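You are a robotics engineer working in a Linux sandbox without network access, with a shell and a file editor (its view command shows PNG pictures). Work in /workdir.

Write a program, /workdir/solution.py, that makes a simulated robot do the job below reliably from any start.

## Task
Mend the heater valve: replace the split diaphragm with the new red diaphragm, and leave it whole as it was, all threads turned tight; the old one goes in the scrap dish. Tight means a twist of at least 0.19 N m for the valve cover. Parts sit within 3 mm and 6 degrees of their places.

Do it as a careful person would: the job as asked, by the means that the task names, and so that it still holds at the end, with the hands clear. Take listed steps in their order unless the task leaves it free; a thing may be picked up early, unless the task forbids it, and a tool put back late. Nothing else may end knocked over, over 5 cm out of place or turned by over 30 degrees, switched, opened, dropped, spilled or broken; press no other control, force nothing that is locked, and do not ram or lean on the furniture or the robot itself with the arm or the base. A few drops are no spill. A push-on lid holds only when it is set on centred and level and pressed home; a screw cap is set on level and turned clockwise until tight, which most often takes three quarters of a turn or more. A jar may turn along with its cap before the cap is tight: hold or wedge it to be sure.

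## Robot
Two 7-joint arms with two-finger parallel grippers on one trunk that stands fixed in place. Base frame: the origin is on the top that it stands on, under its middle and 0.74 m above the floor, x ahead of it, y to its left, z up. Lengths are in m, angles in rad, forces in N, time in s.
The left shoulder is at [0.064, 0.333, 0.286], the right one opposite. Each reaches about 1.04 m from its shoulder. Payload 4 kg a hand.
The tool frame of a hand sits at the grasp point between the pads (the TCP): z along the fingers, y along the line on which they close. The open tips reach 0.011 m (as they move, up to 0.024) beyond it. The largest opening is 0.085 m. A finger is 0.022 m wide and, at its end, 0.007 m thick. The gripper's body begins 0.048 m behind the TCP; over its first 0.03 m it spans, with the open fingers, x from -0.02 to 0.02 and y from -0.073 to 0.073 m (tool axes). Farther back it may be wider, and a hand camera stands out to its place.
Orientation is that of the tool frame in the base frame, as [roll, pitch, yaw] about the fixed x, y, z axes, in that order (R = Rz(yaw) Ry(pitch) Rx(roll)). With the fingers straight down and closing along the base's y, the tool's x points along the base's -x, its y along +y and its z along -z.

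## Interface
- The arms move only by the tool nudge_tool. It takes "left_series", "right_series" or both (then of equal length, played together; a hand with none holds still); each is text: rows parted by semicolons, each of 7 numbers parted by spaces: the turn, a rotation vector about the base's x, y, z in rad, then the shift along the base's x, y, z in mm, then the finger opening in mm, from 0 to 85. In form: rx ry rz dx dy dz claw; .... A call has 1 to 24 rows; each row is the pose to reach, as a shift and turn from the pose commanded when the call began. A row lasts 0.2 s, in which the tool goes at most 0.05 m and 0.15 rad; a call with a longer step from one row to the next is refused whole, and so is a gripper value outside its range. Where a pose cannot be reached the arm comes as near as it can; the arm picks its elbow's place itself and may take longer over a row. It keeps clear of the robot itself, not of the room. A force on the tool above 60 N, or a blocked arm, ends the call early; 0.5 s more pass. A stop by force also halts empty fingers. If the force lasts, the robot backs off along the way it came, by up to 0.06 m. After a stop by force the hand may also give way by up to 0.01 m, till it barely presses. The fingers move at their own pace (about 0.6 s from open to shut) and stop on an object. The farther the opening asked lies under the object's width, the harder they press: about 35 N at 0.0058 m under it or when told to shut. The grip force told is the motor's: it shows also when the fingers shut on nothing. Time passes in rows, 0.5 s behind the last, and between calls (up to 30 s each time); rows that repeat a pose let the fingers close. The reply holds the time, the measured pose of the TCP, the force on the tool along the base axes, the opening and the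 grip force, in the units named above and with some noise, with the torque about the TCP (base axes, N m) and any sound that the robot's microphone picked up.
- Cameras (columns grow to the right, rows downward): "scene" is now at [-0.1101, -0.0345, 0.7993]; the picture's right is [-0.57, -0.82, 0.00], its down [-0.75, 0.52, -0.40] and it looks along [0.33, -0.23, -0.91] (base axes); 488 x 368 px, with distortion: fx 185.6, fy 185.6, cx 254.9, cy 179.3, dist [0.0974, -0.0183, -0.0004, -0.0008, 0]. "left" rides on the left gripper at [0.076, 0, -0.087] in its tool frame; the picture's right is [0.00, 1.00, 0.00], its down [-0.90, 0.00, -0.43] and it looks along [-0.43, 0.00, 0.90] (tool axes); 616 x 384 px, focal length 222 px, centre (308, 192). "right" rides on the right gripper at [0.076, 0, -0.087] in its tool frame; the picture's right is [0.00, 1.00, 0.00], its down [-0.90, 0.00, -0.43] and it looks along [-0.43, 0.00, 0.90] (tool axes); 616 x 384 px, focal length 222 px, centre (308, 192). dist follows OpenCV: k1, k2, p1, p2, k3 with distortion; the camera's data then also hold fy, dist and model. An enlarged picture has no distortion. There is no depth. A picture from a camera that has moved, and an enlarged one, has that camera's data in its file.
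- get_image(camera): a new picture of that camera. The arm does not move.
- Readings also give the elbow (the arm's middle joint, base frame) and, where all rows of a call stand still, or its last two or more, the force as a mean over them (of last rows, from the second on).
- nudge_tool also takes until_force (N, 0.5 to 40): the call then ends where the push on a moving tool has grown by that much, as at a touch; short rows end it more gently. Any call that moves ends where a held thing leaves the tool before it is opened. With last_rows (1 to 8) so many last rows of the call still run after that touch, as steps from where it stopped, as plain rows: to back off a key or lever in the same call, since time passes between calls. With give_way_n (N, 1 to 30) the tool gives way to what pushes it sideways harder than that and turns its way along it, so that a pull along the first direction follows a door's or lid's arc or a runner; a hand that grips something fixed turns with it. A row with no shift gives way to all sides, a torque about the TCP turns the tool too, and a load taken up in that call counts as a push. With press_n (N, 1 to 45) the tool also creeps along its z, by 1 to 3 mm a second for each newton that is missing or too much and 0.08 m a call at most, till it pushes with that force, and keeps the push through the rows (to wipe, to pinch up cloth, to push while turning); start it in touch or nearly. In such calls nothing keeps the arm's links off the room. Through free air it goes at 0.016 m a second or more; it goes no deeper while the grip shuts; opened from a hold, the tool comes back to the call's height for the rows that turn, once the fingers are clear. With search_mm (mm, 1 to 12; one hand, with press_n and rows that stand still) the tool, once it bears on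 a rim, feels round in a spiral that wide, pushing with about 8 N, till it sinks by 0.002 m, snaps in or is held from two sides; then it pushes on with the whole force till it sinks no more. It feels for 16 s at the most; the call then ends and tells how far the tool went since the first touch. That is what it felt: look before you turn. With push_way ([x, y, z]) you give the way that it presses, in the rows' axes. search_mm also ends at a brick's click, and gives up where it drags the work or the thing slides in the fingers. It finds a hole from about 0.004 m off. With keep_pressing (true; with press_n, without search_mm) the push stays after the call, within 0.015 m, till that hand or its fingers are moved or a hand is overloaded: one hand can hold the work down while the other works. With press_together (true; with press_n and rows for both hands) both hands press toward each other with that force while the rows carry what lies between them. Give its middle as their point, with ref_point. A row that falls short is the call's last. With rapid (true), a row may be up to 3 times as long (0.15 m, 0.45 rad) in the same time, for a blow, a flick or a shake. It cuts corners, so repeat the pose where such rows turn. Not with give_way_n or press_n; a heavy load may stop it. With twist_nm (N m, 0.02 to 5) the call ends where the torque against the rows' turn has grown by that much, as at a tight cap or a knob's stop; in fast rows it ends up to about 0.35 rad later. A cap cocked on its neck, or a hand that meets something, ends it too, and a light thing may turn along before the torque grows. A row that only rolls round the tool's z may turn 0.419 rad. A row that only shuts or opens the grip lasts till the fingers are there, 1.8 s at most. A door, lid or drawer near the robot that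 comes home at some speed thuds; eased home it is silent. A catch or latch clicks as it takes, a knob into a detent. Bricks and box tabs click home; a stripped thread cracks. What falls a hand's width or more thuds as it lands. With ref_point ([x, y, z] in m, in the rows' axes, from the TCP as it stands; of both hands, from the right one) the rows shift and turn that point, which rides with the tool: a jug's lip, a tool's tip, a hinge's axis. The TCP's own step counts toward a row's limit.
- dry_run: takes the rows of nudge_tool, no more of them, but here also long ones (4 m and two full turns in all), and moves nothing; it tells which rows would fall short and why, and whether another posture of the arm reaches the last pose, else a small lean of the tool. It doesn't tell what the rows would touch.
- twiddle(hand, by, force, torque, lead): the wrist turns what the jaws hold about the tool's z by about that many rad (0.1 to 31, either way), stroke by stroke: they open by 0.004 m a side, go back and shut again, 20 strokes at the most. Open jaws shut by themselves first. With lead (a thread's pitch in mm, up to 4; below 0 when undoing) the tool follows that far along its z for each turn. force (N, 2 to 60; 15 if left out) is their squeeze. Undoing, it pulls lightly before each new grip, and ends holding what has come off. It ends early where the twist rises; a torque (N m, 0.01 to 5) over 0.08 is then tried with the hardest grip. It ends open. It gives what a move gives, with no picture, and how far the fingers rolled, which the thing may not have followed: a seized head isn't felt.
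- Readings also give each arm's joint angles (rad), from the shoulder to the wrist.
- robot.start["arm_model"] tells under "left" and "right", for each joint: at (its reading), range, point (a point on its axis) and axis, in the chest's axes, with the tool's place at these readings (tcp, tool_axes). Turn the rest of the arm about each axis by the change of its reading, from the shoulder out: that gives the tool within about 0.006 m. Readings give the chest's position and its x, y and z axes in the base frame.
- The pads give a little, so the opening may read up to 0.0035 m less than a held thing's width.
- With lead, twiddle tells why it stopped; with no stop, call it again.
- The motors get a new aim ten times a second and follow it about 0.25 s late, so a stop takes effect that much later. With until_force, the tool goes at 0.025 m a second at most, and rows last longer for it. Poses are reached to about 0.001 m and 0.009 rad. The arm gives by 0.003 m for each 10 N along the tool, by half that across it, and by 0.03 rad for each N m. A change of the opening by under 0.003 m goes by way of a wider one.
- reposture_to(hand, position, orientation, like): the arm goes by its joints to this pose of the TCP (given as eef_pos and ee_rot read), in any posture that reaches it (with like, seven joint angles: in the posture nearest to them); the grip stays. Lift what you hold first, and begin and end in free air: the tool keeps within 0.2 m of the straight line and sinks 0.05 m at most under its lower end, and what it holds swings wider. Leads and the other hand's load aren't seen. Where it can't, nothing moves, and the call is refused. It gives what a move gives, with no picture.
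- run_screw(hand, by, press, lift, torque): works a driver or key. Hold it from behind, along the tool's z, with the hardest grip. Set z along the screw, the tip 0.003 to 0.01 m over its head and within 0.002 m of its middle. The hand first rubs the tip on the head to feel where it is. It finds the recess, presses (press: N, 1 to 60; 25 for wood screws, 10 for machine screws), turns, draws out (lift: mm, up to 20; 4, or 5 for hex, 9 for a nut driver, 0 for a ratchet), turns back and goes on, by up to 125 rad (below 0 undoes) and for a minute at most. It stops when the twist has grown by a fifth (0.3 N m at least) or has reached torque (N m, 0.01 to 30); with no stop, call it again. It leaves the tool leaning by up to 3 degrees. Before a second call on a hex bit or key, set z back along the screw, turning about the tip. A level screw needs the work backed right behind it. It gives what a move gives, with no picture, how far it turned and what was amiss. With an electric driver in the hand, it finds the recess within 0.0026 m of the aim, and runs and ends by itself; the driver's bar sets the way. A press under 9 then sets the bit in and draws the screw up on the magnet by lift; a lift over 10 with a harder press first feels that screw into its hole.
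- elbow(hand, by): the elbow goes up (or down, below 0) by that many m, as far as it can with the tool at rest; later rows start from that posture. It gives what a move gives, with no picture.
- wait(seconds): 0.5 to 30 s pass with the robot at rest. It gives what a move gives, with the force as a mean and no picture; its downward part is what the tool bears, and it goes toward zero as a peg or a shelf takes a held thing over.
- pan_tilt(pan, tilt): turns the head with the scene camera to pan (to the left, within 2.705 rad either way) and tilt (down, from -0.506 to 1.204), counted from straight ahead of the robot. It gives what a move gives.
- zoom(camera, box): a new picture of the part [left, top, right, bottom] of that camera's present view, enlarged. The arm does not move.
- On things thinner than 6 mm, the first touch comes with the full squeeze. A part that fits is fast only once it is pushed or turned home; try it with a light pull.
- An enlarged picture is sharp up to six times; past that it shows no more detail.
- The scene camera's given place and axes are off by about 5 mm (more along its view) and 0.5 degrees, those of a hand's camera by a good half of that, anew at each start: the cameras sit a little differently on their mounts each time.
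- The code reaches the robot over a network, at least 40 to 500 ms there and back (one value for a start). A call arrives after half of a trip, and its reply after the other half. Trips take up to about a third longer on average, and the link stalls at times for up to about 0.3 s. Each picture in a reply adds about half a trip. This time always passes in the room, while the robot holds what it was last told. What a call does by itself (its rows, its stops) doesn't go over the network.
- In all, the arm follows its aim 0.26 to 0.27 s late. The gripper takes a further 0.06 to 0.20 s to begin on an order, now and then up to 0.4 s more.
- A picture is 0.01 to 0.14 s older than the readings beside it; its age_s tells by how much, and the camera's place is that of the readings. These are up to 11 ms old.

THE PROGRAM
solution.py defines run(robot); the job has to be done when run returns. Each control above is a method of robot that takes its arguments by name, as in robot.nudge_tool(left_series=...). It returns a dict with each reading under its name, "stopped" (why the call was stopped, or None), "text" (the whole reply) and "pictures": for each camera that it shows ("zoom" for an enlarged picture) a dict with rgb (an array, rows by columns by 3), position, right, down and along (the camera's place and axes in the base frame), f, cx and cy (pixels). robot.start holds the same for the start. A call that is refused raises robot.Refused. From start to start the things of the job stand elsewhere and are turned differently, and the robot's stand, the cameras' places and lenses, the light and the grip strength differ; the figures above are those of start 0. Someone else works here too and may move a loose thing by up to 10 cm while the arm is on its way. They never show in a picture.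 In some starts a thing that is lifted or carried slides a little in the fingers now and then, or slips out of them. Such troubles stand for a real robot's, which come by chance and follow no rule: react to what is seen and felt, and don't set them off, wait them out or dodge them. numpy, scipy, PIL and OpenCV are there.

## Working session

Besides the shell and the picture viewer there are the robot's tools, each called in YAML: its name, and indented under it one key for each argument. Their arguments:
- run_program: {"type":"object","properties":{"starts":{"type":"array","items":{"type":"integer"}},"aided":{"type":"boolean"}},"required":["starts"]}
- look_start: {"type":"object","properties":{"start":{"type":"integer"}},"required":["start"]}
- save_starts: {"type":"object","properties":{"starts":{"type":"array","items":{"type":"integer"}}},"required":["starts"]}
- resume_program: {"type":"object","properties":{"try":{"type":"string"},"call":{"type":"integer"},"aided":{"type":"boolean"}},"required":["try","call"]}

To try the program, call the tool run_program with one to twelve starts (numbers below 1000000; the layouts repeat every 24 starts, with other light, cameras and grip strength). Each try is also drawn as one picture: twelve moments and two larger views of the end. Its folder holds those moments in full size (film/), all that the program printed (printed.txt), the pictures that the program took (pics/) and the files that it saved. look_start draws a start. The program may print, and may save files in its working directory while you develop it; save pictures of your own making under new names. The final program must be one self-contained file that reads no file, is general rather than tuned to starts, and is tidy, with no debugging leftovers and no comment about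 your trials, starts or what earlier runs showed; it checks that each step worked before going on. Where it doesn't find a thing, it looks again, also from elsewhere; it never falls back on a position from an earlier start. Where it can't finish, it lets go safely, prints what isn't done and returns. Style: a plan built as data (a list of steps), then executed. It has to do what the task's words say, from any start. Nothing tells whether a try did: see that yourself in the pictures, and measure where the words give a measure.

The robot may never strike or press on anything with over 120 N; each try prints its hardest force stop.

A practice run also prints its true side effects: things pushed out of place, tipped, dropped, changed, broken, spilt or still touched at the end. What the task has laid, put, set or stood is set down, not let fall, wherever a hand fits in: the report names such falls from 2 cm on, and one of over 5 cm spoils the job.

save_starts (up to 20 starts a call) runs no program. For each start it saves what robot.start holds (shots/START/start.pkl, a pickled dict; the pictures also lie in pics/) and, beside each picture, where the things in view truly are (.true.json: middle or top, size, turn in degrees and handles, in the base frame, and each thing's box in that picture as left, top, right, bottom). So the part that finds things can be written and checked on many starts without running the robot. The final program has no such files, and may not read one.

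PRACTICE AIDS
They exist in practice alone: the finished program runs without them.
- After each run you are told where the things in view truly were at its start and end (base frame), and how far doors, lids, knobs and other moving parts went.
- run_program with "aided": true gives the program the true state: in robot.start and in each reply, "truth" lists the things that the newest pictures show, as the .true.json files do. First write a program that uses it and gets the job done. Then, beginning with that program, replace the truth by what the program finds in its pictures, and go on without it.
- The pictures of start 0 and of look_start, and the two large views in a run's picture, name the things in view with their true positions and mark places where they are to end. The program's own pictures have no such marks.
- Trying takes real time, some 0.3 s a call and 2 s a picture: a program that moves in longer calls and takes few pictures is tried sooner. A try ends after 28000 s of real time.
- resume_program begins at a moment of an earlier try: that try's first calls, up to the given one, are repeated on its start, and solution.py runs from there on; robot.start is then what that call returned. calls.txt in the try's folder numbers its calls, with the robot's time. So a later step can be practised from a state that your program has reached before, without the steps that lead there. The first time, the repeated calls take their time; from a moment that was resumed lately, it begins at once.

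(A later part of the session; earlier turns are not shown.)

View /tmp/m.png

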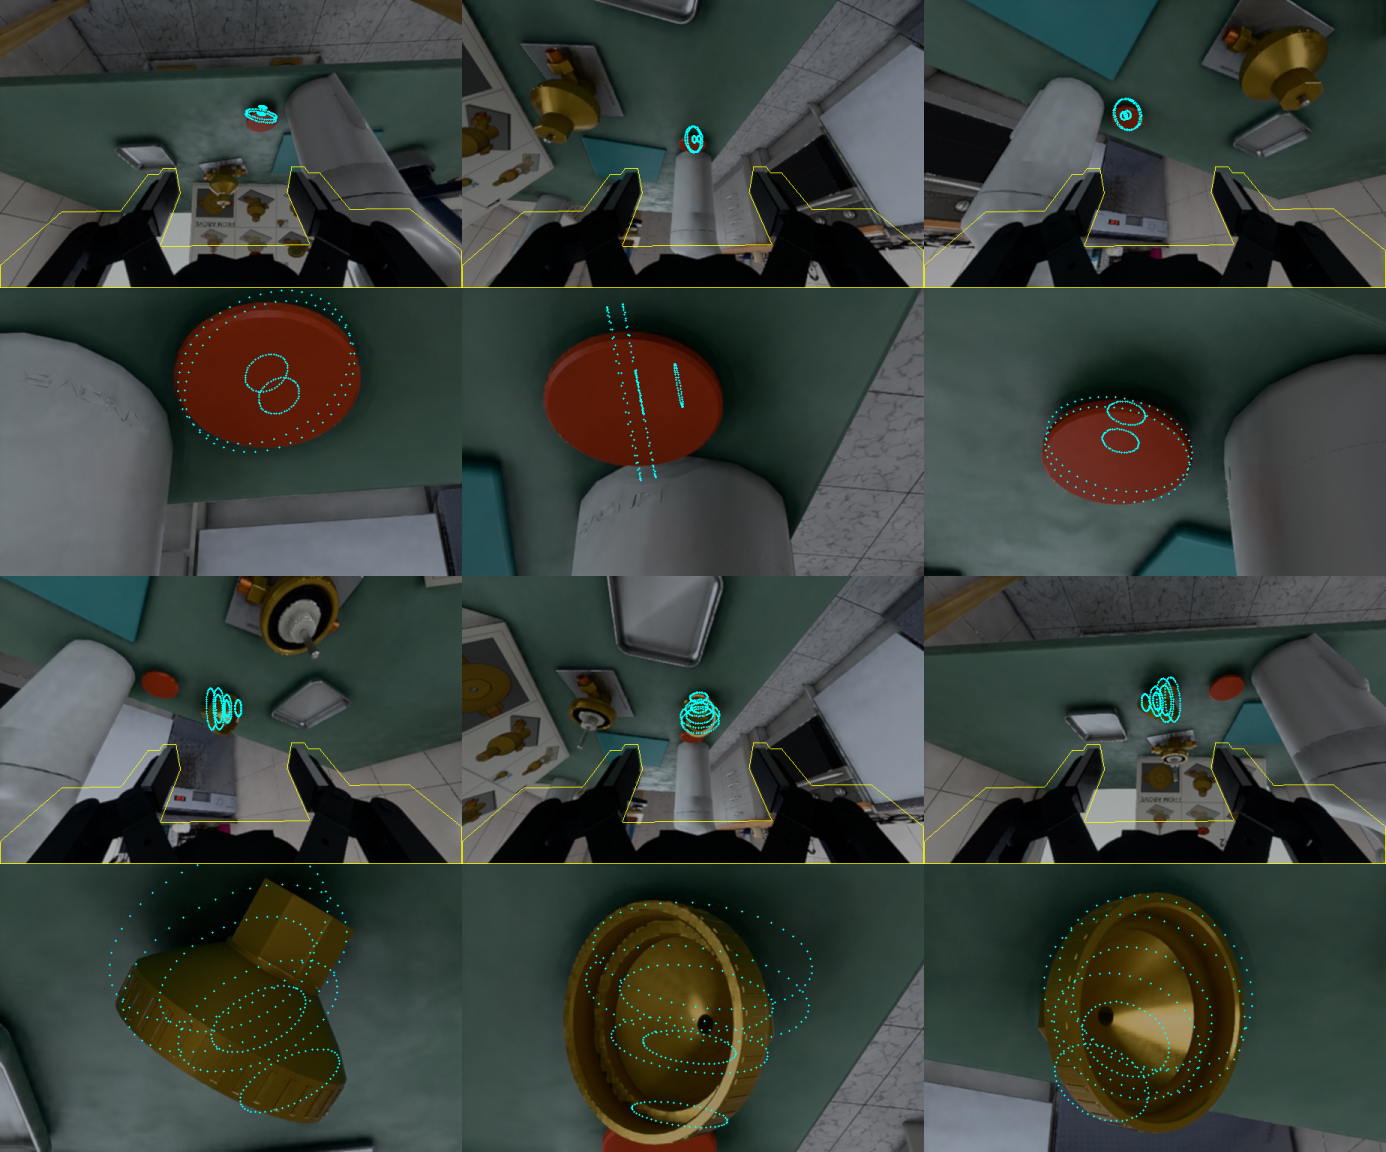

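```bash
cd /workdir; ls; cat build.sh; wc -l src/*.py dev/*.py; cat src/00_head.py src/10_parts.py
```

```text
build.sh
dev
mont.py
pics
runs
shots
show_starts.py
solution.py
src
start0
#!/bin/bash
# build.sh [dev]
cd /workdir; cat src/[0-9]*.py > solution.py; [ "$1" = dev ] && cat dev/hooks.py >> solution.py
python -c "import ast;ast.parse(open('solution.py').read())"; wc -l solution.py
    87 src/00_head.py
    86 src/10_parts.py
   311 src/20_vision.py
   313 src/40_arm.py
   724 src/50_job.py
    23 dev/cols.py
    31 dev/data.py
    19 dev/drop.py
    13 dev/e1.py
    14 dev/e2.py
    14 dev/e3.py
    16 dev/e4.py
    20 dev/e5.py
    20 dev/e6.py
    23 dev/e7.py
    39 dev/e8.py
    30 dev/e9.py
     6 dev/ed.py
    68 dev/exp1.py
    13 dev/face.py
    69 dev/hooks.py
    45 dev/lib0.py
    31 dev/maps.py
    21 dev/ov.py
     6 dev/t_c2.py
    11 dev/t_cal.py
    39 dev/t_circ.py
    11 dev/t_d.py
    13 dev/t_false.py
    20 dev/t_find.py
    13 dev/t_fl.py
    22 dev/t_geo.py
    24 dev/t_h.py
    24 dev/t_s.py
     6 dev/t_tour.py
     7 dev/t_x.py
    33 dev/vis.py
  2265 total
"""Mend the heater valve: open it, swap the diaphragm, and close it tight again.

One hand does the work and sees with its own camera.  Lengths are in m, angles in rad.
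A pose is a pair (point, axes): a place, and a 3 x 3 matrix with the axes as its columns.
"""
from collections import namedtuple
from itertools import product

import cv2
import numpy as np
from scipy import ndimage
from scipy.optimize import least_squares
from scipy.spatial.transform import Rotation, Slerp

UP = np.array([0.0, 0.0, 1.0])
TURN = 2 * np.pi


class Trouble(Exception):
    """A step did not work out; it may be tried again."""


# ---------------------------------------------------------------- geometry

def length(v):
    return np.linalg.norm(v, axis=-1)


def unit(v):
    return v / np.maximum(length(v), 1e-12)[..., None]


def dot(a, b):
    return (a * b).sum(-1)


def wrap(angle, period=TURN):
    return (angle + period / 2) % period - period / 2


def heading(yaw):
    """Level unit vectors that point along yaw."""
    return np.stack([np.cos(yaw), np.sin(yaw), 0 * np.asarray(yaw)], -1)


def turn_by(vector):
    return Rotation.from_rotvec(vector).as_matrix()


def turn_of(axes):
    return Rotation.from_matrix(axes).as_rotvec()


def tipped_to(axis):
    """The least turn that takes the vertical to this axis."""
    normal = np.cross(UP, axis) + [1e-9, 0.0, 0.0]
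    return turn_by(unit(normal) * np.arctan2(length(normal), axis[..., 2])[..., None])


def tilt_of(axis):
    return float(np.arccos(np.clip(axis[2], -1, 1)))


def compose(a, b):
    return a[0] + (a[1] @ b[0][..., None])[..., 0], a[1] @ b[1]


def invert(pose):
    return -pose[1].T @ pose[0], pose[1].T


def raised(pose, by):
    return pose[0] + by * UP, pose[1]


def hand_axes(yaw, lean):
    """Tool axes with a level closing line, the camera on the side of yaw, and the wrist
    leaning toward that side by lean."""
    yaw, lean = np.broadcast_arrays(yaw, lean)
    side, c, s = heading(yaw), np.cos(lean)[..., None], np.sin(lean)[..., None]
    x, z = c * side - s * UP, -s * side - c * UP
    return np.stack([x, np.cross(z, x), z], -1)


def yaw_and_lean(axes):
    yaw = np.arctan2(axes[..., 0, 1], -axes[..., 1, 1])
    return yaw, np.arctan2(-dot(axes[..., 2], heading(yaw)), -axes[..., 2, 2])

# ---------------------------------------------------------------- the things

# A round part, measured from the middle of its foot.
#   edges: circles at which a shade ends, as (shade, radius, height on the side that faces the
#          camera, height on the far side, +1 if the shade lies inside and -1 if outside)
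#   posts: upright cylinders (radius, bottom, top) that make it up; the last one is gripped
#   seat:  height of its foot in the valve;  bite: height down to which the pads may reach
Part = namedtuple("Part", "name edges posts seat bite")
UNSEEN = np.nan

COVER = Part("valve cover", (("yellow", 0.0378, 0.0012, 0.0141, 1), ("light", 0.0035, 0.0545, 0.0545, -1)),
             ((0.0375, 0.0, 0.014), (0.026, 0.014, 0.031), (0.0155, 0.031, 0.054)), 0.045, 0.036)
PIN = Part("push pin", (("white", 0.01845, 0.0027, 0.0027, 1),),
           ((0.0185, 0.0, 0.003), (0.0105, 0.003, 0.019), (0.003, 0.019, 0.056)), 0.053, 0.023)
NEW = Part("red diaphragm", (("red", 0.028, 0.0024, 0.005, 1),),
           ((0.028, 0.0, 0.005), (0.007, 0.005, 0.018)), 0.050, 0.0075)
OLD = NEW._replace(name="split diaphragm", edges=(("black", *NEW.edges[0][1:]),))

# The shut valve is known by its cover, the open one by its rim and what lies within.
SHUT = Part("valve", (("yellow", 0.0378, UNSEEN, 0.0594, 1),), ((0.0375, 0.0, 0.076), (0.0155, 0.076, 0.099)), None, None)
WHOLE = SHUT._replace(edges=(("yellow", 0.0378, 0.046, 0.0594, 1), ("yellow", 0.003, UNSEEN, 0.1076, -1)))
RIM = ("brass", 0.0332, UNSEEN, 0.056, 1)
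EMPTY = Part("valve", (RIM, ("brass", 0.02165, 0.051, 0.051, -1)), ((0.035, 0.0, 0.05), (0.007, 0.05, 0.068)), None, None)
WORN = EMPTY._replace(edges=(RIM, ("brass", 0.02845, 0.0546, 0.0549, -1)))
MENDED = EMPTY._replace(edges=(RIM, ("brass", 0.029, 0.0562, 0.0545, -1)))
DISH = Part("scrap dish", None, ((0.072, 0.0, 0.02),), None, None)

PLATE_RADIUS, PLATE_HEIGHT, RIM_HEIGHT = 0.075, 0.035, 0.056
THREAD_LENGTH, THREAD_PITCH = 0.005, 0.002
DISH_SIDE, DISH_FLOOR = 0.11, 0.004

# The leaflet stands on a foot and leans back.  Its drawings (across, up the slope, radius)
# have the colours of the real parts.
LEAFLET_WIDTH, LEAFLET_DEPTH, LEAFLET_SLOPE, LEAFLET_LEAN = 0.42, 0.193, 0.305, np.pi / 6
LEAFLET_DRAWINGS = np.array([[0.134, 0.064, 0.03], [0.0, 0.082, 0.022], [-0.135, 0.082, 0.012],
                             [0.0, 0.229, 0.008], [-0.128, 0.195, 0.008]])
LEAFLET_BLANKS = np.array([[u, s] for u in (-0.195, -0.066, 0.06, 0.195) for s in (0.012, 0.14, 0.19, 0.235)])
FACE = turn_by([-LEAFLET_LEAN, 0, 0])


def leaflet_distance(leaflet, points):
    """Distance of points from the leaflet, whose pose is the middle of its front edge."""
    u, v, z = np.moveaxis((points - leaflet[0]) @ leaflet[1], -1, 0)
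    front = z * np.sin(LEAFLET_LEAN) - v * np.cos(LEAFLET_LEAN)
    top = LEAFLET_SLOPE * np.cos(LEAFLET_LEAN)
    section = np.maximum(np.maximum(front, -v), np.maximum(v - LEAFLET_DEPTH, z - top))
    side = np.abs(u) - LEAFLET_WIDTH / 2
    return np.hypot(np.maximum(section, 0), np.maximum(side, 0)) + np.minimum(np.maximum(section, side), 0)


def height_of(part):
    return part.posts[-1][2]


def boxes_of(posts):
    return np.array([[[-radius, -radius, bottom], [radius, radius, top]] for radius, bottom, top in posts])


def tip_reach(opening):
    """How far the fingertips stand out beyond the TCP."""
    return 0.0235 - 0.0125 * (opening / 0.085) ** 2


def finger_boxes(opening):
    """Boxes in the tool frame that enclose what the camera sees of its own gripper."""
    half, reach = opening / 2, tip_reach(opening)
    one = np.array([[[-0.012, half - 0.001, -0.05], [0.012, half + 0.0085, reach + 0.0005]],
                    [[-0.012, half, -0.05], [0.012, half + 0.016, reach - 0.007]],
                    [[-0.02, half, -0.08], [0.02, 0.04 + 0.9 * half, reach - 0.046]]])
    return np.vstack([one, np.sort(one * [1, -1, 1], axis=1), [[[-0.04, -0.075, -0.08], [0.018, 0.075, -0.05]]]])


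def hidden(eye, points, screens):
    """Which points are screened from the eye; each named screen is a pose with boxes in it."""
    found = np.zeros(points.shape[:-1], bool)
    for (origin, axes), boxes in screens.values():
        start = (eye - origin) @ axes
        slowness = 1 / (np.moveaxis((points - eye) @ axes, -1, 0) + 1e-12)
        for low, high in boxes:
            enter, leave = 0.0, 0.995
            for k in range(3):
                a, b = (low[k] - start[k]) * slowness[k], (high[k] - start[k]) * slowness[k]
                enter, leave = np.maximum(enter, np.minimum(a, b)), np.minimum(leave, np.maximum(a, b))
            found |= enter < leave
    return found
```

```bash
cd /workdir; cat src/20_vision.py
```

```text
# ---------------------------------------------------------------- seeing

CELL = 0.004
GRID = np.stack(np.meshgrid(np.arange(-0.25, 0.9, CELL), np.arange(-0.85, 0.85, CELL), [0.0],
                            indexing="ij"), -1)[:, :, 0]
ROUND = heading(np.linspace(0, TURN, 96, endpoint=False))
EDGE_NOISE = 0.0004


def above(value, limit, softness):
    return np.clip(0.5 + (value - limit) / (2 * softness), 0, 1)


def shades_of(rgb):
    """How far each pixel belongs to each kind of surface, from 0 to 1."""
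    smooth = cv2.GaussianBlur(rgb, (0, 0), 0.8) + 4
    red, blue = np.log(smooth[..., 0] / smooth[..., 1]), np.log(smooth[..., 2] / smooth[..., 1])
    light = smooth.max(-1)
    lit = above(light, 22, 6)
    green = lit * above(-red - blue, 0.2, 0.06) * above(-red, 0.07, 0.04)
    warm = lit * above(red - blue, 0.65, 0.15) * above(red, 0.03, 0.06)
    teal = above(blue - red, 0.42, 0.1)
    grey = (1 - green) * (1 - warm)
    reddish = above(red, 0.62, 0.15)
    return {"green": green, "table": green * (1 - teal), "mat": green * teal, "warm": warm, "grey": grey,
            "red": warm * reddish, "brass": warm * (1 - reddish), "light": np.log(light),
            "yellow": above(light, 14, 4) * above(-blue, 0.42, 0.14) * (1 - reddish),
            "white": grey * above(light, 70, 12), "black": grey * above(-light, -62, 10)}


def sample(image, pixels):
    flat = pixels.reshape(-1, 2) - 0.5
    return ndimage.map_coordinates(image, flat.T[::-1], order=1, mode="nearest").reshape(pixels.shape[:-1])


def shifted(pose, motion):
    """The pose, shifted by the first three numbers and turned by the last three, in its own axes."""
    return compose(pose, (motion[:3], turn_by(motion[3:])))


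class View:
    """A picture with its camera.  Its mount tells how the camera truly sits, as a small motion."""

    def __init__(self, picture, mount, screens):
        self.rgb = np.asarray(picture["rgb"], np.float32)
        self.shades = shades_of(self.rgb)
        self.told = (np.array(picture["position"]),
                     np.array([picture["right"], picture["down"], picture["along"]]).T)
        self.focal, self.centre = picture["f"], np.array([picture["cx"], picture["cy"]])
        self.mount, self.screens = mount, screens

    @property
    def camera(self):
        return shifted(self.told, self.mount)

    def project(self, points, mount=None):
        """Pixels of points, and the size of a pixel there."""
        place, axes = self.camera if mount is None else shifted(self.told, mount)
        local = (points - place) @ axes
        size = np.maximum(local[..., 2], 1e-6) / self.focal
        return self.centre + local[..., :2] / size[..., None], size

    def sees(self, points, screens=None):
        pixels = self.project(points)[0]
        inside = ((pixels > 3) & (pixels < np.array(self.rgb.shape[1::-1]) - 3)).all(-1)
        inside[inside] = ~hidden(self.camera[0], points[inside], {**self.screens, **(screens or {})})
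        return inside

    def shade_at(self, shade, points):
        """The shade at the points, zero where they are not seen, and where they are seen."""
        seen = self.sees(points)
        values = np.zeros(seen.shape, np.float32)
        values[seen] = sample(self.shades[shade], self.project(points[seen])[0])
        return values, seen.astype(np.float32)

    def outline(self, part, pose, reach):
        """Looks for the part's edges within reach of where this pose puts them."""
        eye = (self.camera[0] - pose[0]) @ pose[1]
        local, outward, shades = [], [], []
        for shade, radius, near, far, sign in part.edges:
            height = np.where(ROUND @ eye > radius, near, far)
            chosen = np.isfinite(height) & (np.arange(len(ROUND)) % (1 if radius > 0.01 else 4) == 0)
            local.append((radius * ROUND + height[:, None] * UP)[chosen])
            outward.append(sign * ROUND[chosen])
            shades += [shade] * chosen.sum()
        local, outward = np.vstack(local), np.vstack(outward)
        seen = self.sees(pose[0] + local @ pose[1].T, {part.name: (pose, boxes_of(part.posts[-1:]))})
        local, outward, shades = local[seen], outward[seen], np.array(shades)[seen]
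        if not seen.any():
            return Outline(local, outward[:, :2], outward[:, :2], 0)

        pixels, size = self.project(pose[0] + local @ pose[1].T)
        along, out = (self.project(pose[0] + (local + 1e-5 * way) @ pose[1].T)[0] - pixels
                      for way in (np.cross(UP, outward), outward))
        normals = unit(along[:, ::-1] * [1, -1])
        normals *= np.sign(dot(normals, out))[:, None]
        span, band = int(reach / size.mean()) + 2, int(np.clip(0.0008 / size.mean(), 2, 5))
        steps = np.arange(-span - 2 * band, span + 2 * band + 1.0)
        lines = pixels[:, None] + steps[:, None] * normals[:, None]
        values = sum(sample(self.shades[shade], lines) * (shades == shade)[:, None] for shade in set(shades))
        mean = ndimage.uniform_filter1d(values, 2 * band - 1)
        middle = np.arange(2 * band, len(steps) - 2 * band)
        fall = mean[:, middle - band] - mean[:, middle + band]
        best = middle[np.argmax(fall - 0.2 * np.abs(steps[middle]) / span, 1)]
        rows = np.arange(len(best))
        found = fall[rows, best - middle[0]] > 0.5

        # The edge lies where the colour is half way from the inner one to the outer one.
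        close = lines[rows[:, None], best[:, None] + np.arange(-2 * band, 2 * band + 1)]
        colours = np.stack([sample(self.rgb[..., k], close) for k in range(3)], -1)
        inner, outer = colours[:, :band].mean(1), colours[:, -band:].mean(1)
        contrast = (inner - outer)[:, None]
        share = dot(colours[:, band:-band] - outer[:, None], contrast) / (dot(contrast, contrast) + 1)
        offsets = steps[best] - band - 0.5 + np.clip(share, 0, 1).sum(1)
        places = pixels + offsets[:, None] * normals
        return Outline(local[found], places[found], normals[found], len(found))

    def misfit(self, outline, pose, mount=None):
        """How far, in m, the edges found lie from where this pose puts them."""
        pixels, size = self.project(pose[0] + outline.local @ pose[1].T, mount)
        return dot(pixels - outline.pixels, outline.normals) * size


# Edge points found: on the part, in the picture, their normals, and how many points were in sight.
Outline = namedtuple("Outline", "local pixels normals sought")


def solve(errors, first):
    """Finds the numbers, each expected near zero within one, that leave the least errors."""
    def residuals(numbers):
        scaled = errors(numbers) / EDGE_NOISE
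        return np.concatenate([np.sign(scaled) * np.sqrt(np.log1p(scaled ** 2)), numbers])
    return least_squares(residuals, first, max_nfev=25).x


def agreement(part, view, pose):
    """The share of the part's edges that the picture shows where this pose puts it."""
    outline = view.outline(part, pose, 0.001)
    return (np.abs(view.misfit(outline, pose)) < 0.0007).sum() / max(outline.sought, 20)


def fit(part, views, frame, slack, within=None, reaches=(0.007, 0.004, 0.002, 0.001)):
    """Fits the part to its edges by moving a frame, in which it lies, by about slack (six numbers).
    Gives its pose and how well the pictures agree with that."""
    def pose_at(numbers):
        moved = shifted(frame, numbers * slack)
        return moved if within is None else compose(moved, within)

    numbers = np.zeros(6)
    for reach in reaches:
        outlines = [view.outline(part, pose_at(numbers), reach) for view in views]
        numbers = solve(lambda x: np.concatenate([view.misfit(outline, pose_at(x))
                                                  for view, outline in zip(views, outlines)]), numbers)
    pose = pose_at(numbers)
    return pose, min(agreement(part, view, pose) for view in views)


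def flats_of(view, top):
    """The yaw of a flat of the cover's eight-sided boss, from the directions of the edges round its top."""
    ticks = np.arange(-0.02, 0.02, 0.00025)
    offsets = np.stack(np.meshgrid(ticks, ticks, [0.0], indexing="ij"), -1)[:, :, 0]
    light = sample(view.shades["light"], view.project(top + offsets)[0])
    across, along = (ndimage.gaussian_filter(light, 1.5, order) for order in ((1, 0), (0, 1)))
    slope = across + 1j * along
    outward = np.cos(np.angle(slope) - np.arctan2(offsets[..., 1], offsets[..., 0])) ** 2 > 0.8
    chosen = outward & (np.abs(length(offsets) - 0.016) < 0.0022) & view.sees(top + offsets)
    return float(np.angle((np.abs(slope) * np.exp(8j * np.angle(slope)))[chosen].sum()) / 8)


def calibrate(views, valve):
    """Finds how the camera sits on the hand, from views of the whole valve standing still."""
    slack = np.array([0.003] * 3 + [0.006] * 3 + [0.02] * 2)
    poses = [fit(WHOLE, [view], fit(SHUT, [view], valve, FREE)[0], FREE, reaches=(0.002, 0.001))[0] for view in views]
    outlines = [view.outline(WHOLE, pose, 0.001) for view, pose in zip(views, poses)]

    def pose_at(numbers):
        return valve[0] + np.append(numbers[6:] * slack[6:], 0), valve[1]

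    def errors(numbers):
        return np.concatenate([view.misfit(outline, pose_at(numbers), numbers[:6] * slack[:6])
                               for view, outline in zip(views, outlines)])

    rough = least_squares(lambda x: np.append(errors(x) / EDGE_NOISE, x), np.zeros(8), loss="soft_l1").x
    numbers = solve(errors, rough)
    return numbers[:6] * slack[:6], pose_at(numbers), float(np.median(np.abs(errors(numbers))))


SLIDING = np.array([0.02, 0.02, 0.0, 0.0, 0.0, 0.0])
FREE = np.array([0.02, 0.02, 0.01, 0.0, 0.0, 0.0])
TUMBLING = np.array([0.02, 0.02, 0.01, 0.2, 0.2, 0.0])
SLIPPING = np.array([0.004, 0.0005, 0.004, 0.0, 0.06, 0.0])


def matches(views, shade, height, patterns):
    """For each place on the table, how well the shade at this height fits the best of the patterns,
    in the mean of the views that show it.  A pattern is a list of (mask, weight)."""
    maps = [view.shade_at(shade, GRID + height * UP) for view in views]
    best = 0
    for pattern in patterns:
        total = count = 0
        for values, seen in maps:
            score, shown = 0, True
            for mask, weight in pattern:
                kernel = (mask / mask.sum()).astype(np.float32)
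                amount, share = (cv2.filter2D(layer, -1, kernel, borderType=cv2.BORDER_CONSTANT) for layer in (values, seen))
                score = score + weight * amount / np.maximum(share, 0.01)
                shown = shown & (share > 0.5)
            total, count = total + shown * score, count + shown
        best = np.maximum(best, total / np.maximum(count, 1))
    return best


PATCH = np.stack(np.meshgrid(*[np.arange(-24, 25) * CELL] * 2, indexing="ij"), -1)


def peaks(score, least):
    """The places where the score peaks above this value, as (score, place)."""
    tops = (score == ndimage.maximum_filter(score, 11)) & (score > least)
    return list(zip(score[tops], GRID[tops]))


def spot_part(views, part, feet, least=0.4):
    """Likely places of the part's foot, at any of these heights, as (score, place)."""
    distance, (shade, radius, _, top, _) = length(PATCH), part.edges[0]
    around = (distance > radius + 0.005) & (distance < radius + 0.015)
    pattern = [(distance < radius - 0.002, 1.0), (around, -1.0)]
    if RIM in part.edges:
        pattern = [(np.abs(distance - 0.031) < 0.003, 1.2), (distance < 0.017, -0.8), (around, -0.5)]
    return [(score, place + foot * UP) for foot in feet
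            for score, place in peaks(matches(views, shade, foot + top - 0.002, [pattern]), least)]


def spot_dish(views):
    """Likely places of the dish: a grey square with the table all round."""
    sides = [np.abs(PATCH @ turn_by(yaw * UP)[:2, :2]).max(-1) - DISH_SIDE / 2
             for yaw in np.arange(0, TURN / 4, TURN / 32)]
    patterns = [[(side < -0.002, 1.0), ((side > 0.004) & (side < 0.016), -1.0)] for side in sides]
    return peaks(matches(views, "grey", 0.015, patterns), 0.55)


def climb(scores, guesses, moves, steps, kept):
    """Improves the best guesses by moves of these sizes in turn; gives the very best, and its score."""
    for step in steps:
        guesses = np.unique(guesses.round(6), axis=0)
        guesses = (guesses[np.argsort(-scores(guesses))[:kept], None] + step * moves).reshape(-1, moves.shape[1])
    final = scores(guesses)
    return guesses[np.argmax(final)], final.max()


def fit_solid(part, views, places):
    """Finds a part that may lie any way up near one of the places: its corners have its shade in
    all views, and the air just beyond them has not.  Gives its pose and a score from 0 to 1."""
    (radius, _, top), (head_radius, _, head_top) = part.posts[0], part.posts[1 if part is PIN else 2 if part is COVER else 1]
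    corners = np.array([[radius, 0, -1], [radius, top, 1], [head_radius, head_top, 1]])
    middle = head_top / 3 * UP
    shells = np.array([np.vstack([(r + margin) * ROUND[::6] + (z + way * margin) * UP for r, z, way in corners])
                       for margin in (-0.0012, 0.002)]) - middle

    def scores(guesses):
        points = guesses[:, None, None, :3] + np.einsum("nij,skj->nski", tipped_to(guesses[:, 3:]), shells)
        shown = [view.shade_at(part.edges[0][0], points) for view in views]
        filled = np.min([values + 1 - seen for values, seen in shown], 0)
        return (filled[:, 0] * (points[:, 0, :, 2] > -0.002) - filled[:, 1]).mean(1)

    axes = [np.sin(tilt) * heading(yaw) + np.cos(tilt) * UP
            for tilt in (0.3, 1.0, 1.9, 2.7) for yaw in np.arange(0, TURN, 0.45 / np.sin(tilt))]
    moves = np.vstack([np.zeros(6), np.eye(6), -np.eye(6)]) * [1, 1, 1, 30, 30, 30]
    steps = np.repeat([0.008, 0.004, 0.002, 0.001], 4)
    best, score = max((climb(scores, np.array([[*(place + rise * UP), *axis] for axis in axes for rise in (middle[2], radius)]),
                             moves, steps, 5) for place in places), key=lambda result: result[1])
    axes = tipped_to(best[3:])
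    return (best[:3] - axes @ middle, axes), score


def find_leaflet(views):
    """Finds the leaflet by its drawings, its paper and the table before it; None if none is seen."""
    def on_face(places):
        return np.insert(places, 1, 0, axis=-1) @ FACE.T

    drawn = on_face((LEAFLET_DRAWINGS[:, None, :2] + LEAFLET_DRAWINGS[:, None, 2:] * ROUND[::16, :2]).reshape(-1, 2))
    edge = np.linspace(-0.2, 0.2, 11)[:, None] * [1, 0, 0]
    samples = [("warm", drawn), ("grey", on_face(LEAFLET_BLANKS)), ("green", edge - [0, 0.012, 0]),
               ("grey", edge + on_face(np.array([0, 0.012])))]

    def scores(places):
        axes = turn_by(places[:, 2:] * UP)
        total = 1
        for shade, local in samples:
            points = places[:, None] * [1, 1, 0] + np.einsum("nij,kj->nki", axes, local)
            hits = sights = 0
            for view in views:
                before = dot(view.camera[0] - points[:, 0], axes @ FACE[:, 1]) < 0
                values, seen = view.shade_at(shade, points)
                hits, sights = hits + before * values.sum(1), sights + before * seen.sum(1)
            total = total * hits / (sights + 0.15 * len(local))
        return total

    guesses = [np.zeros((1, 3))]
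    yaws = np.linspace(0, TURN, 60, endpoint=False)
    for view in views:
        _, _, stats, centres = cv2.connectedComponentsWithStats((view.shades["warm"] > 0.5).astype(np.uint8))
        place, axes = view.camera
        for index in 1 + np.argsort(-stats[1:, cv2.CC_STAT_AREA])[:6]:
            ray = axes @ np.append((centres[index] - view.centre) / view.focal, 1)
            for drawing in on_face(LEAFLET_DRAWINGS[:, :2]):
                point = place + ray * (drawing[2] - place[2]) / min(ray[2], -0.05)
                guesses.append((point - turn_by(yaws[:, None] * UP) @ drawing) * [1, 1, 0] + yaws[:, None] * UP)
    moves = np.stack(np.meshgrid(*[[-1, 0, 1]] * 3), -1).reshape(-1, 3) * [1, 1, 5]
    best, score = climb(scores, np.vstack(guesses), moves, (0.012, 0.008, 0.004, 0.002), 40)
    return (best * [1, 1, 0], turn_by(best[2] * UP)) if score > 0.35 else None
```

```bash
cd /workdir; cat src/40_arm.py
```

```text
# ---------------------------------------------------------------- the arm and its room

# Balls (x, y, z, radius in the tool frame) that enclose the hand and the wrist.
HAND_BALLS = np.array([
    [0, -0.048, -0.035, 0.020], [0, 0.048, -0.035, 0.020],
    [0, -0.048, -0.065, 0.026], [0, 0.048, -0.065, 0.026],
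    [0, 0, -0.085, 0.045], [0, 0, -0.130, 0.046], [-0.052, 0, -0.085, 0.030],
    [0.080, -0.010, -0.085, 0.025], [0.080, 0.010, -0.085, 0.025],
    [0.055, -0.028, -0.150, 0.028], [0.055, 0.028, -0.150, 0.028],
    [0, 0, -0.180, 0.048], [0, 0, -0.240, 0.052], [0, 0, -0.310, 0.062]])
# The camera mast between the arms, as upright posts (x, y, radius, bottom, top).
MAST = [(0.0, 0.0, 0.055, 0.0, 0.12), (0.04, 0.0, 0.04, 0.05, 0.12), (-0.07, 0.0, 0.045, 0.05, 0.14),
        (-0.01, 0.0, 0.035, 0.0, 0.40), (-0.05, 0.0, 0.06, 0.40, 0.90)]
CLEARANCE = 0.012
ROW_SHIFT, ROW_TURN = 0.04, 0.125
WIDE_OPEN, SHUT_TIGHT = 0.085, 0.0
ORIGIN = (np.zeros(3), np.eye(3))


def strides_along(points, axes, step):
    """How many rows each stride from one pose to the next needs, with rows of this length."""
    spins = length(turn_of(axes[1:] @ axes[:-1].transpose(0, 2, 1)))
    return np.maximum(length(np.diff(points, axis=0)) / step, spins / ROW_TURN) + 1e-6


class Room:
    """What the arm must keep off: upright posts, the leaflet and the table."""

    def __init__(self):
        self.fixed = list(MAST)
        self.things = {}
        self.leaflet = None

    def distance(self, points, skip=()):
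        posts = np.array(self.fixed + [post for name, own in self.things.items()
                                       if name not in skip for post in own])
        x, y, z = (points[..., k, None] for k in range(3))
        across = np.sqrt((x - posts[:, 0]) ** 2 + (y - posts[:, 1]) ** 2) - posts[:, 2]
        along = np.maximum(z - posts[:, 4], posts[:, 3] - z)
        outside = np.sqrt(np.maximum(across, 0) ** 2 + np.maximum(along, 0) ** 2)
        nearest = (outside + np.minimum(np.maximum(across, along), 0)).min(-1)
        if self.leaflet is not None:
            nearest = np.minimum(nearest, leaflet_distance(self.leaflet, points) - 0.008)
        return nearest

    def screens(self):
        """What hides the table from a camera."""
        boxes = np.array([[[x - 0.9 * r, y - 0.9 * r, bottom], [x + 0.9 * r, y + 0.9 * r, top]]
                          for x, y, r, bottom, top in self.fixed])
        screens = {"robot": (ORIGIN, boxes)}
        if self.leaflet is not None:
            half = LEAFLET_WIDTH / 2 + 0.012
            screens["leaflet"] = ((self.leaflet[0], self.leaflet[1] @ FACE),
                                  [[[-half, 0, -0.01], [half, 0.01, LEAFLET_SLOPE + 0.012]]])
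            screens["its foot"] = (self.leaflet, [[[-half, -0.008, -0.01], [half, LEAFLET_DEPTH + 0.01, 0.005]]])
        return screens


class Arm:
    """One arm: its readings, its commanded pose, what it holds, and what poses suit it."""

    def __init__(self, robot, hand, room):
        self.robot, self.hand, self.room = robot, hand, room
        model = robot.start["arm_model"][hand]
        joints = np.array(model["point"]) + robot.start["chest position"]
        self.shoulder = np.array([*joints[0, :2], joints[1, 2]])
        self.upper = length(joints[3] - joints[1])
        self.fore = length(joints[5] - joints[3])
        self.wrist = length(np.array(model["tcp"]) - model["point"][5])
        self.roll_sign = np.sign(np.array(model["axis"][6]) @ np.array(model["tool_axes"])[:, 2])
        room.fixed += [(*self.shoulder[:2], 0.050, 0.0, 0.20), (*self.shoulder[:2], 0.068, 0.20, 0.35)]
        self.reply = robot.start
        self.aim = self.pose
        self.park_bearing = 0.7 * self.bearing(self.aim[0])[1]
        self.opening = WIDE_OPEN
        self.held = self.in_hand = self.held_width = self.lost = None
        self.mount = np.zeros(6)
        self.first_view = self.view(robot.start["pictures"][hand])
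        self.camera = compose(invert(self.pose), self.first_view.told)

    # -- readings

    def read(self, name):
        return np.array(self.reply[f"{self.hand}_{name}"])

    @property
    def pose(self):
        return self.read("eef_pos"), Rotation.from_euler("xyz", self.read("ee_rot")).as_matrix()

    @property
    def width(self):
        return float(self.read("grip_width"))

    @property
    def force(self):
        return self.read("wrist_force")

    @property
    def foot(self):
        """Where the foot of the held part is."""
        return compose(self.pose, self.in_hand)[0]

    @property
    def sag(self):
        """How far the held part could slide down and still be in the fingers."""
        top = self.in_hand[0] + height_of(self.held) * self.in_hand[1][:, 2]
        return max(tip_reach(self.held_width) - top[2], 0.004)

    @property
    def carry_height(self):
        return self.sag + 0.014

    def is_at(self, pose, within):
        """Whether the tool, out to a span from its TCP, is at this pose."""
        point, axes = self.pose
        return max(length(point - pose[0]), 0.14 * length(turn_of(axes.T @ pose[1]))) < within

    def twist_about(self, point):
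        """The torque on the hand about the vertical through this point."""
        return float((self.read("moment") + np.cross(self.pose[0] - point, self.force))[2])

    # -- pictures

    def own_screens(self, pose):
        screens = {"fingers": (pose, finger_boxes(self.width))}
        if self.held:
            screens[self.held.name] = compose(pose, self.in_hand), boxes_of(self.held.posts)
        return screens

    def view(self, picture):
        return View(picture, self.mount, {**self.room.screens(), **self.own_screens(self.pose)})

    def look(self):
        return self.view(self.robot.get_image(camera=self.hand)["pictures"][self.hand])

    def pixels_of(self, points):
        """Where points given in the tool frame lie in the camera's picture."""
        local = (points - self.camera[0]) @ self.camera[1]
        return self.first_view.centre + self.first_view.focal * local[..., :2] / np.maximum(local[..., 2:], 1e-6)

    def zoom(self, points):
        """An enlarged picture that takes in these points."""
        size = np.array(self.first_view.rgb.shape[1::-1])
        pixels = self.pixels_of((points - self.pose[0]) @ self.pose[1])
        low, high = pixels.min(0), pixels.max(0)
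        half = size * np.clip(((high - low) / size).max(), 1 / 6, 0.9) / 2
        middle = np.clip((low + high) / 2, half, size - half)
        box = [int(value) for value in (*(middle - half), *(middle + half))]
        return self.view(self.robot.zoom(camera=self.hand, box=box)["pictures"]["zoom"])

    def sight(self, points, axes, targets):
        """For each tool pose, which of the targets its camera sees."""
        local = np.einsum("nkj,nji->nki", targets - points[:, None], axes)
        pixels, size = self.pixels_of(local), np.array(self.first_view.rgb.shape[1::-1])
        return ((pixels > 20) & (pixels < size - 20)).all(-1) & ~hidden(self.camera[0], local, self.own_screens(ORIGIN))

    # -- judging poses

    def bearing(self, points):
        """Distance and direction of points from the arm's foot."""
        offset = points[..., :2] - self.shoulder[:2]
        return length(offset), np.arctan2(offset[..., 1], offset[..., 0])

    def over(self, radius, bearing, height):
        return self.shoulder * [1, 1, 0] + np.expand_dims(radius, -1) * heading(bearing) + np.multiply.outer(height, UP)

    def strain(self, points, axes, skip=(), opening=None):
        """For each tool pose: 0 if it is easy to reach, elbow up, and clear of everything;
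        about 1 where a joint's limit or an obstacle is met."""
        z = axes[..., 2] + 0 * points
        wrist = points - self.wrist * z
        offset = wrist - self.shoulder
        span, level = length(offset), length(offset[..., :2])
        out = unit(offset * [1, 1, 0])
        bend = (self.upper ** 2 + span ** 2 - self.fore ** 2) / (2 * self.upper * span)
        rise = np.arctan2(offset[..., 2], level) + np.arccos(np.clip(bend, -1, 1))
        elbow = self.shoulder + self.upper * (np.cos(rise)[..., None] * out + np.sin(rise)[..., None] * UP)
        forearm = unit(wrist - elbow)
        hinge = unit(np.cross(forearm, z))
        flex = np.arccos(np.clip(dot(forearm, z), -1, 1))
        twist = np.arccos(np.clip(dot(hinge, np.cross(UP, out)), -1, 1))
        roll = np.arccos(np.clip(-dot(hinge, axes[..., 1]), -1, 1))
        excess = [(0.260 - span) / 0.016, (span - 0.705) / 0.025, (0.15 - level) / 0.06,
                  (0.35 - flex) / 0.25, (flex - 1.8) / 0.2, (twist - 1.7) / 0.5, (roll - 2.45) / 0.45]

        half = (self.width if opening is None else opening) / 2 + 0.006
        balls = np.vstack([HAND_BALLS, [[0, -half, 0.006, 0.013], [0, half, 0.006, 0.013]]])
        if self.held:
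            rim = self.held.posts[0][0] * ROUND[::12] - max(self.sag - 0.008, 0) * UP
            balls = np.vstack([balls, np.insert(self.in_hand[0] + rim @ self.in_hand[1].T, 3, 0.002, axis=1)])
        centres = points[..., None, :] + np.einsum("...ij,kj->...ki", axes, balls[:, :3])
        gap = (self.room.distance(centres, skip) - balls[:, 3]).min(-1)
        body = len(HAND_BALLS)
        gap = np.minimum(gap, (centres[..., :body, 2] - balls[:body, 3]).min(-1) + 0.006)
        links = np.stack([elbow, (elbow + wrist) / 2, (self.shoulder + 2 * elbow) / 3], -2)
        gap = np.minimum(gap, self.room.distance(links, skip).min(-1) - 0.055)
        excess.append((CLEARANCE - gap) / CLEARANCE)
        return np.maximum(np.array(excess), 0).max(0)

    def roll_at(self, points, axes):
        """The hand's yaw, counted from straight away from the arm's foot."""
        return wrap(yaw_and_lean(axes)[0] - self.bearing(points)[1])

    @property
    def roll(self):
        """The same for the commanded pose, on the side that the last joint is wound to."""
        wound = -self.roll_sign * self.read("joint angles")[6]
        return wound + wrap(self.roll_at(*self.aim) - wound)

    # -- moving

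    def play(self, poses, opening=None, **options):
        """Runs through the poses, a row each; tells why the arm stopped early, if it did."""
        if opening is not None:
            self.opening = min(opening, WIDE_OPEN)
        for first in range(0, len(poses), 24):
            part = poses[first:first + 24]
            rows = [[*turn_of(axes @ self.aim[1].T), *(1000 * (point - self.aim[0])), 1000 * self.opening]
                    for point, axes in part]
            series = ";".join(" ".join(f"{value:.4f}" for value in row) for row in rows)
            self.reply = self.robot.nudge_tool(**{self.hand + "_series": series}, **options)
            self.aim = self.pose if self.reply["stopped"] or "press_n" in options else part[-1]
            if self.held and (self.width < 0.7 * self.held_width or "left the tool" in str(self.reply["stopped"])):
                self.lost, self.held = self.held, None
                raise Trouble(f"the {self.lost.name} slipped out of the fingers")
            if self.reply["stopped"]:
                return self.reply["stopped"]
        return None

    def line(self, goal, step=ROW_SHIFT):
        """The rows of a straight move to the goal."""
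        shift, spin = goal[0] - self.aim[0], turn_of(goal[1] @ self.aim[1].T)
        count = int(max(1, np.ceil(length(shift) / step), np.ceil(length(spin) / ROW_TURN)))
        return [(self.aim[0] + shift * k / count, turn_by(spin * k / count) @ self.aim[1])
                for k in range(1, count + 1)]

    def move(self, goal, step=ROW_SHIFT, opening=None, **options):
        return self.play(self.line(goal, step), opening, **options)

    def rest(self, **options):
        """Plays rows that stand still, which also gives the force as a mean."""
        self.play([self.aim] * 4, **options)

    def fingers(self, opening):
        self.play([self.aim] * 2, opening)

    def route(self, goal, bulge, opening):
        """A way that swings round the arm's foot at heights that keep it clear, and low with a load.
        Gives its cost and its poses."""
        ends = []
        for pose, roll in ((self.aim, self.roll), (goal, self.roll_at(*goal))):
            yaw, lean = yaw_and_lean(pose[1])
            askew = turn_of(hand_axes(yaw, lean).T @ pose[1])
            ends.append(np.array([*self.bearing(pose[0]), roll, lean, *askew]))
        path = np.linspace(*ends, 41)
        path[:, 0] += bulge * np.sin(np.linspace(0, np.pi, len(path)))
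        track = self.over(path[:, 0], path[:, 1], 0.0)
        axes = hand_axes(path[:, 1] + path[:, 2], path[:, 3]) @ turn_by(path[:, 4:])
        strides = strides_along(track, axes, ROW_SHIFT) * ROW_SHIFT

        first, last = self.aim[0][2], goal[0][2]
        lowest = min(first, last)
        if self.held:
            lowest = min(lowest, self.carry_height - min((axes @ self.in_hand[0])[:, 2]))
        heights = np.sort(np.append(np.arange(lowest, 0.45, 0.012), (first, last)))
        points = track[:, None] + heights[:, None] * UP
        toll = 2 + 300 * self.strain(points, axes[:, None], opening=opening) ** 2 + heights * (25 if self.held else -1)
        climb = np.cumsum(toll * np.gradient(heights), 1)
        level = np.searchsorted(heights, first)
        total, came_from = np.abs(climb[0] - climb[0, level]), [np.full(len(heights), level)]
        for k, stride in enumerate(strides, 1):
            options = total + stride * toll[k] + np.abs(climb[k, :, None] - climb[k])
            total = options.min(1)
            came_from.append(options.argmin(1))

        level = np.searchsorted(heights, last)
        cost, cells = total[level], []
        for k in reversed(range(len(path))):
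            way = 1 if came_from[k][level] > level else -1
            cells += [(k, index) for index in range(level, came_from[k][level] + way, way)]
            level = came_from[k][level]
        stations, levels = np.array(cells[::-1]).T
        return cost, points[stations, levels], axes[stations]

    def travel(self, goal, opening=None):
        """Goes to the goal by a way that is clear."""
        if not self.is_at(self.aim, 0.004):
            self.aim = self.pose
        width = max(self.width, opening or 0)
        _, points, axes = min((self.route(goal, bulge, width) for bulge in (0.0, 0.05, 0.1)), key=lambda way: way[0])
        strain = self.strain(points, axes, opening=width)
        if strain.max() > max(strain[0], strain[-1]) + 1:
            raise Trouble("there is no clear way")
        rows = np.append(0, np.cumsum(strides_along(points, axes, 0.015 if self.held else 0.025)))
        marks = np.interp(np.linspace(0, rows[-1], int(rows[-1]) + 2)[1:], rows, np.arange(len(rows)))
        between = Slerp(np.arange(len(axes)), Rotation.from_matrix(axes))(marks).as_matrix()
        places = np.stack([np.interp(marks, np.arange(len(points)), values) for values in points.T], -1)
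        stopped = self.play(list(zip(places, between)), opening)
        if not stopped and not self.is_at(goal, 0.0016):
            self.aim = self.pose
            stopped = self.move(goal)
        if stopped or not self.is_at(goal, 0.006):
            self.aim = self.pose
            raise Trouble(f"the arm did not get there ({stopped})")

    def settle(self, point):
        """Corrects the commanded pose till the hand stands right over the point."""
        for _ in range(3):
            error = (point - self.pose[0]) * [1, 1, 0]
            if length(error) < 0.0006:
                break
            self.move((self.aim[0] + 0.7 * error, self.aim[1]))
```

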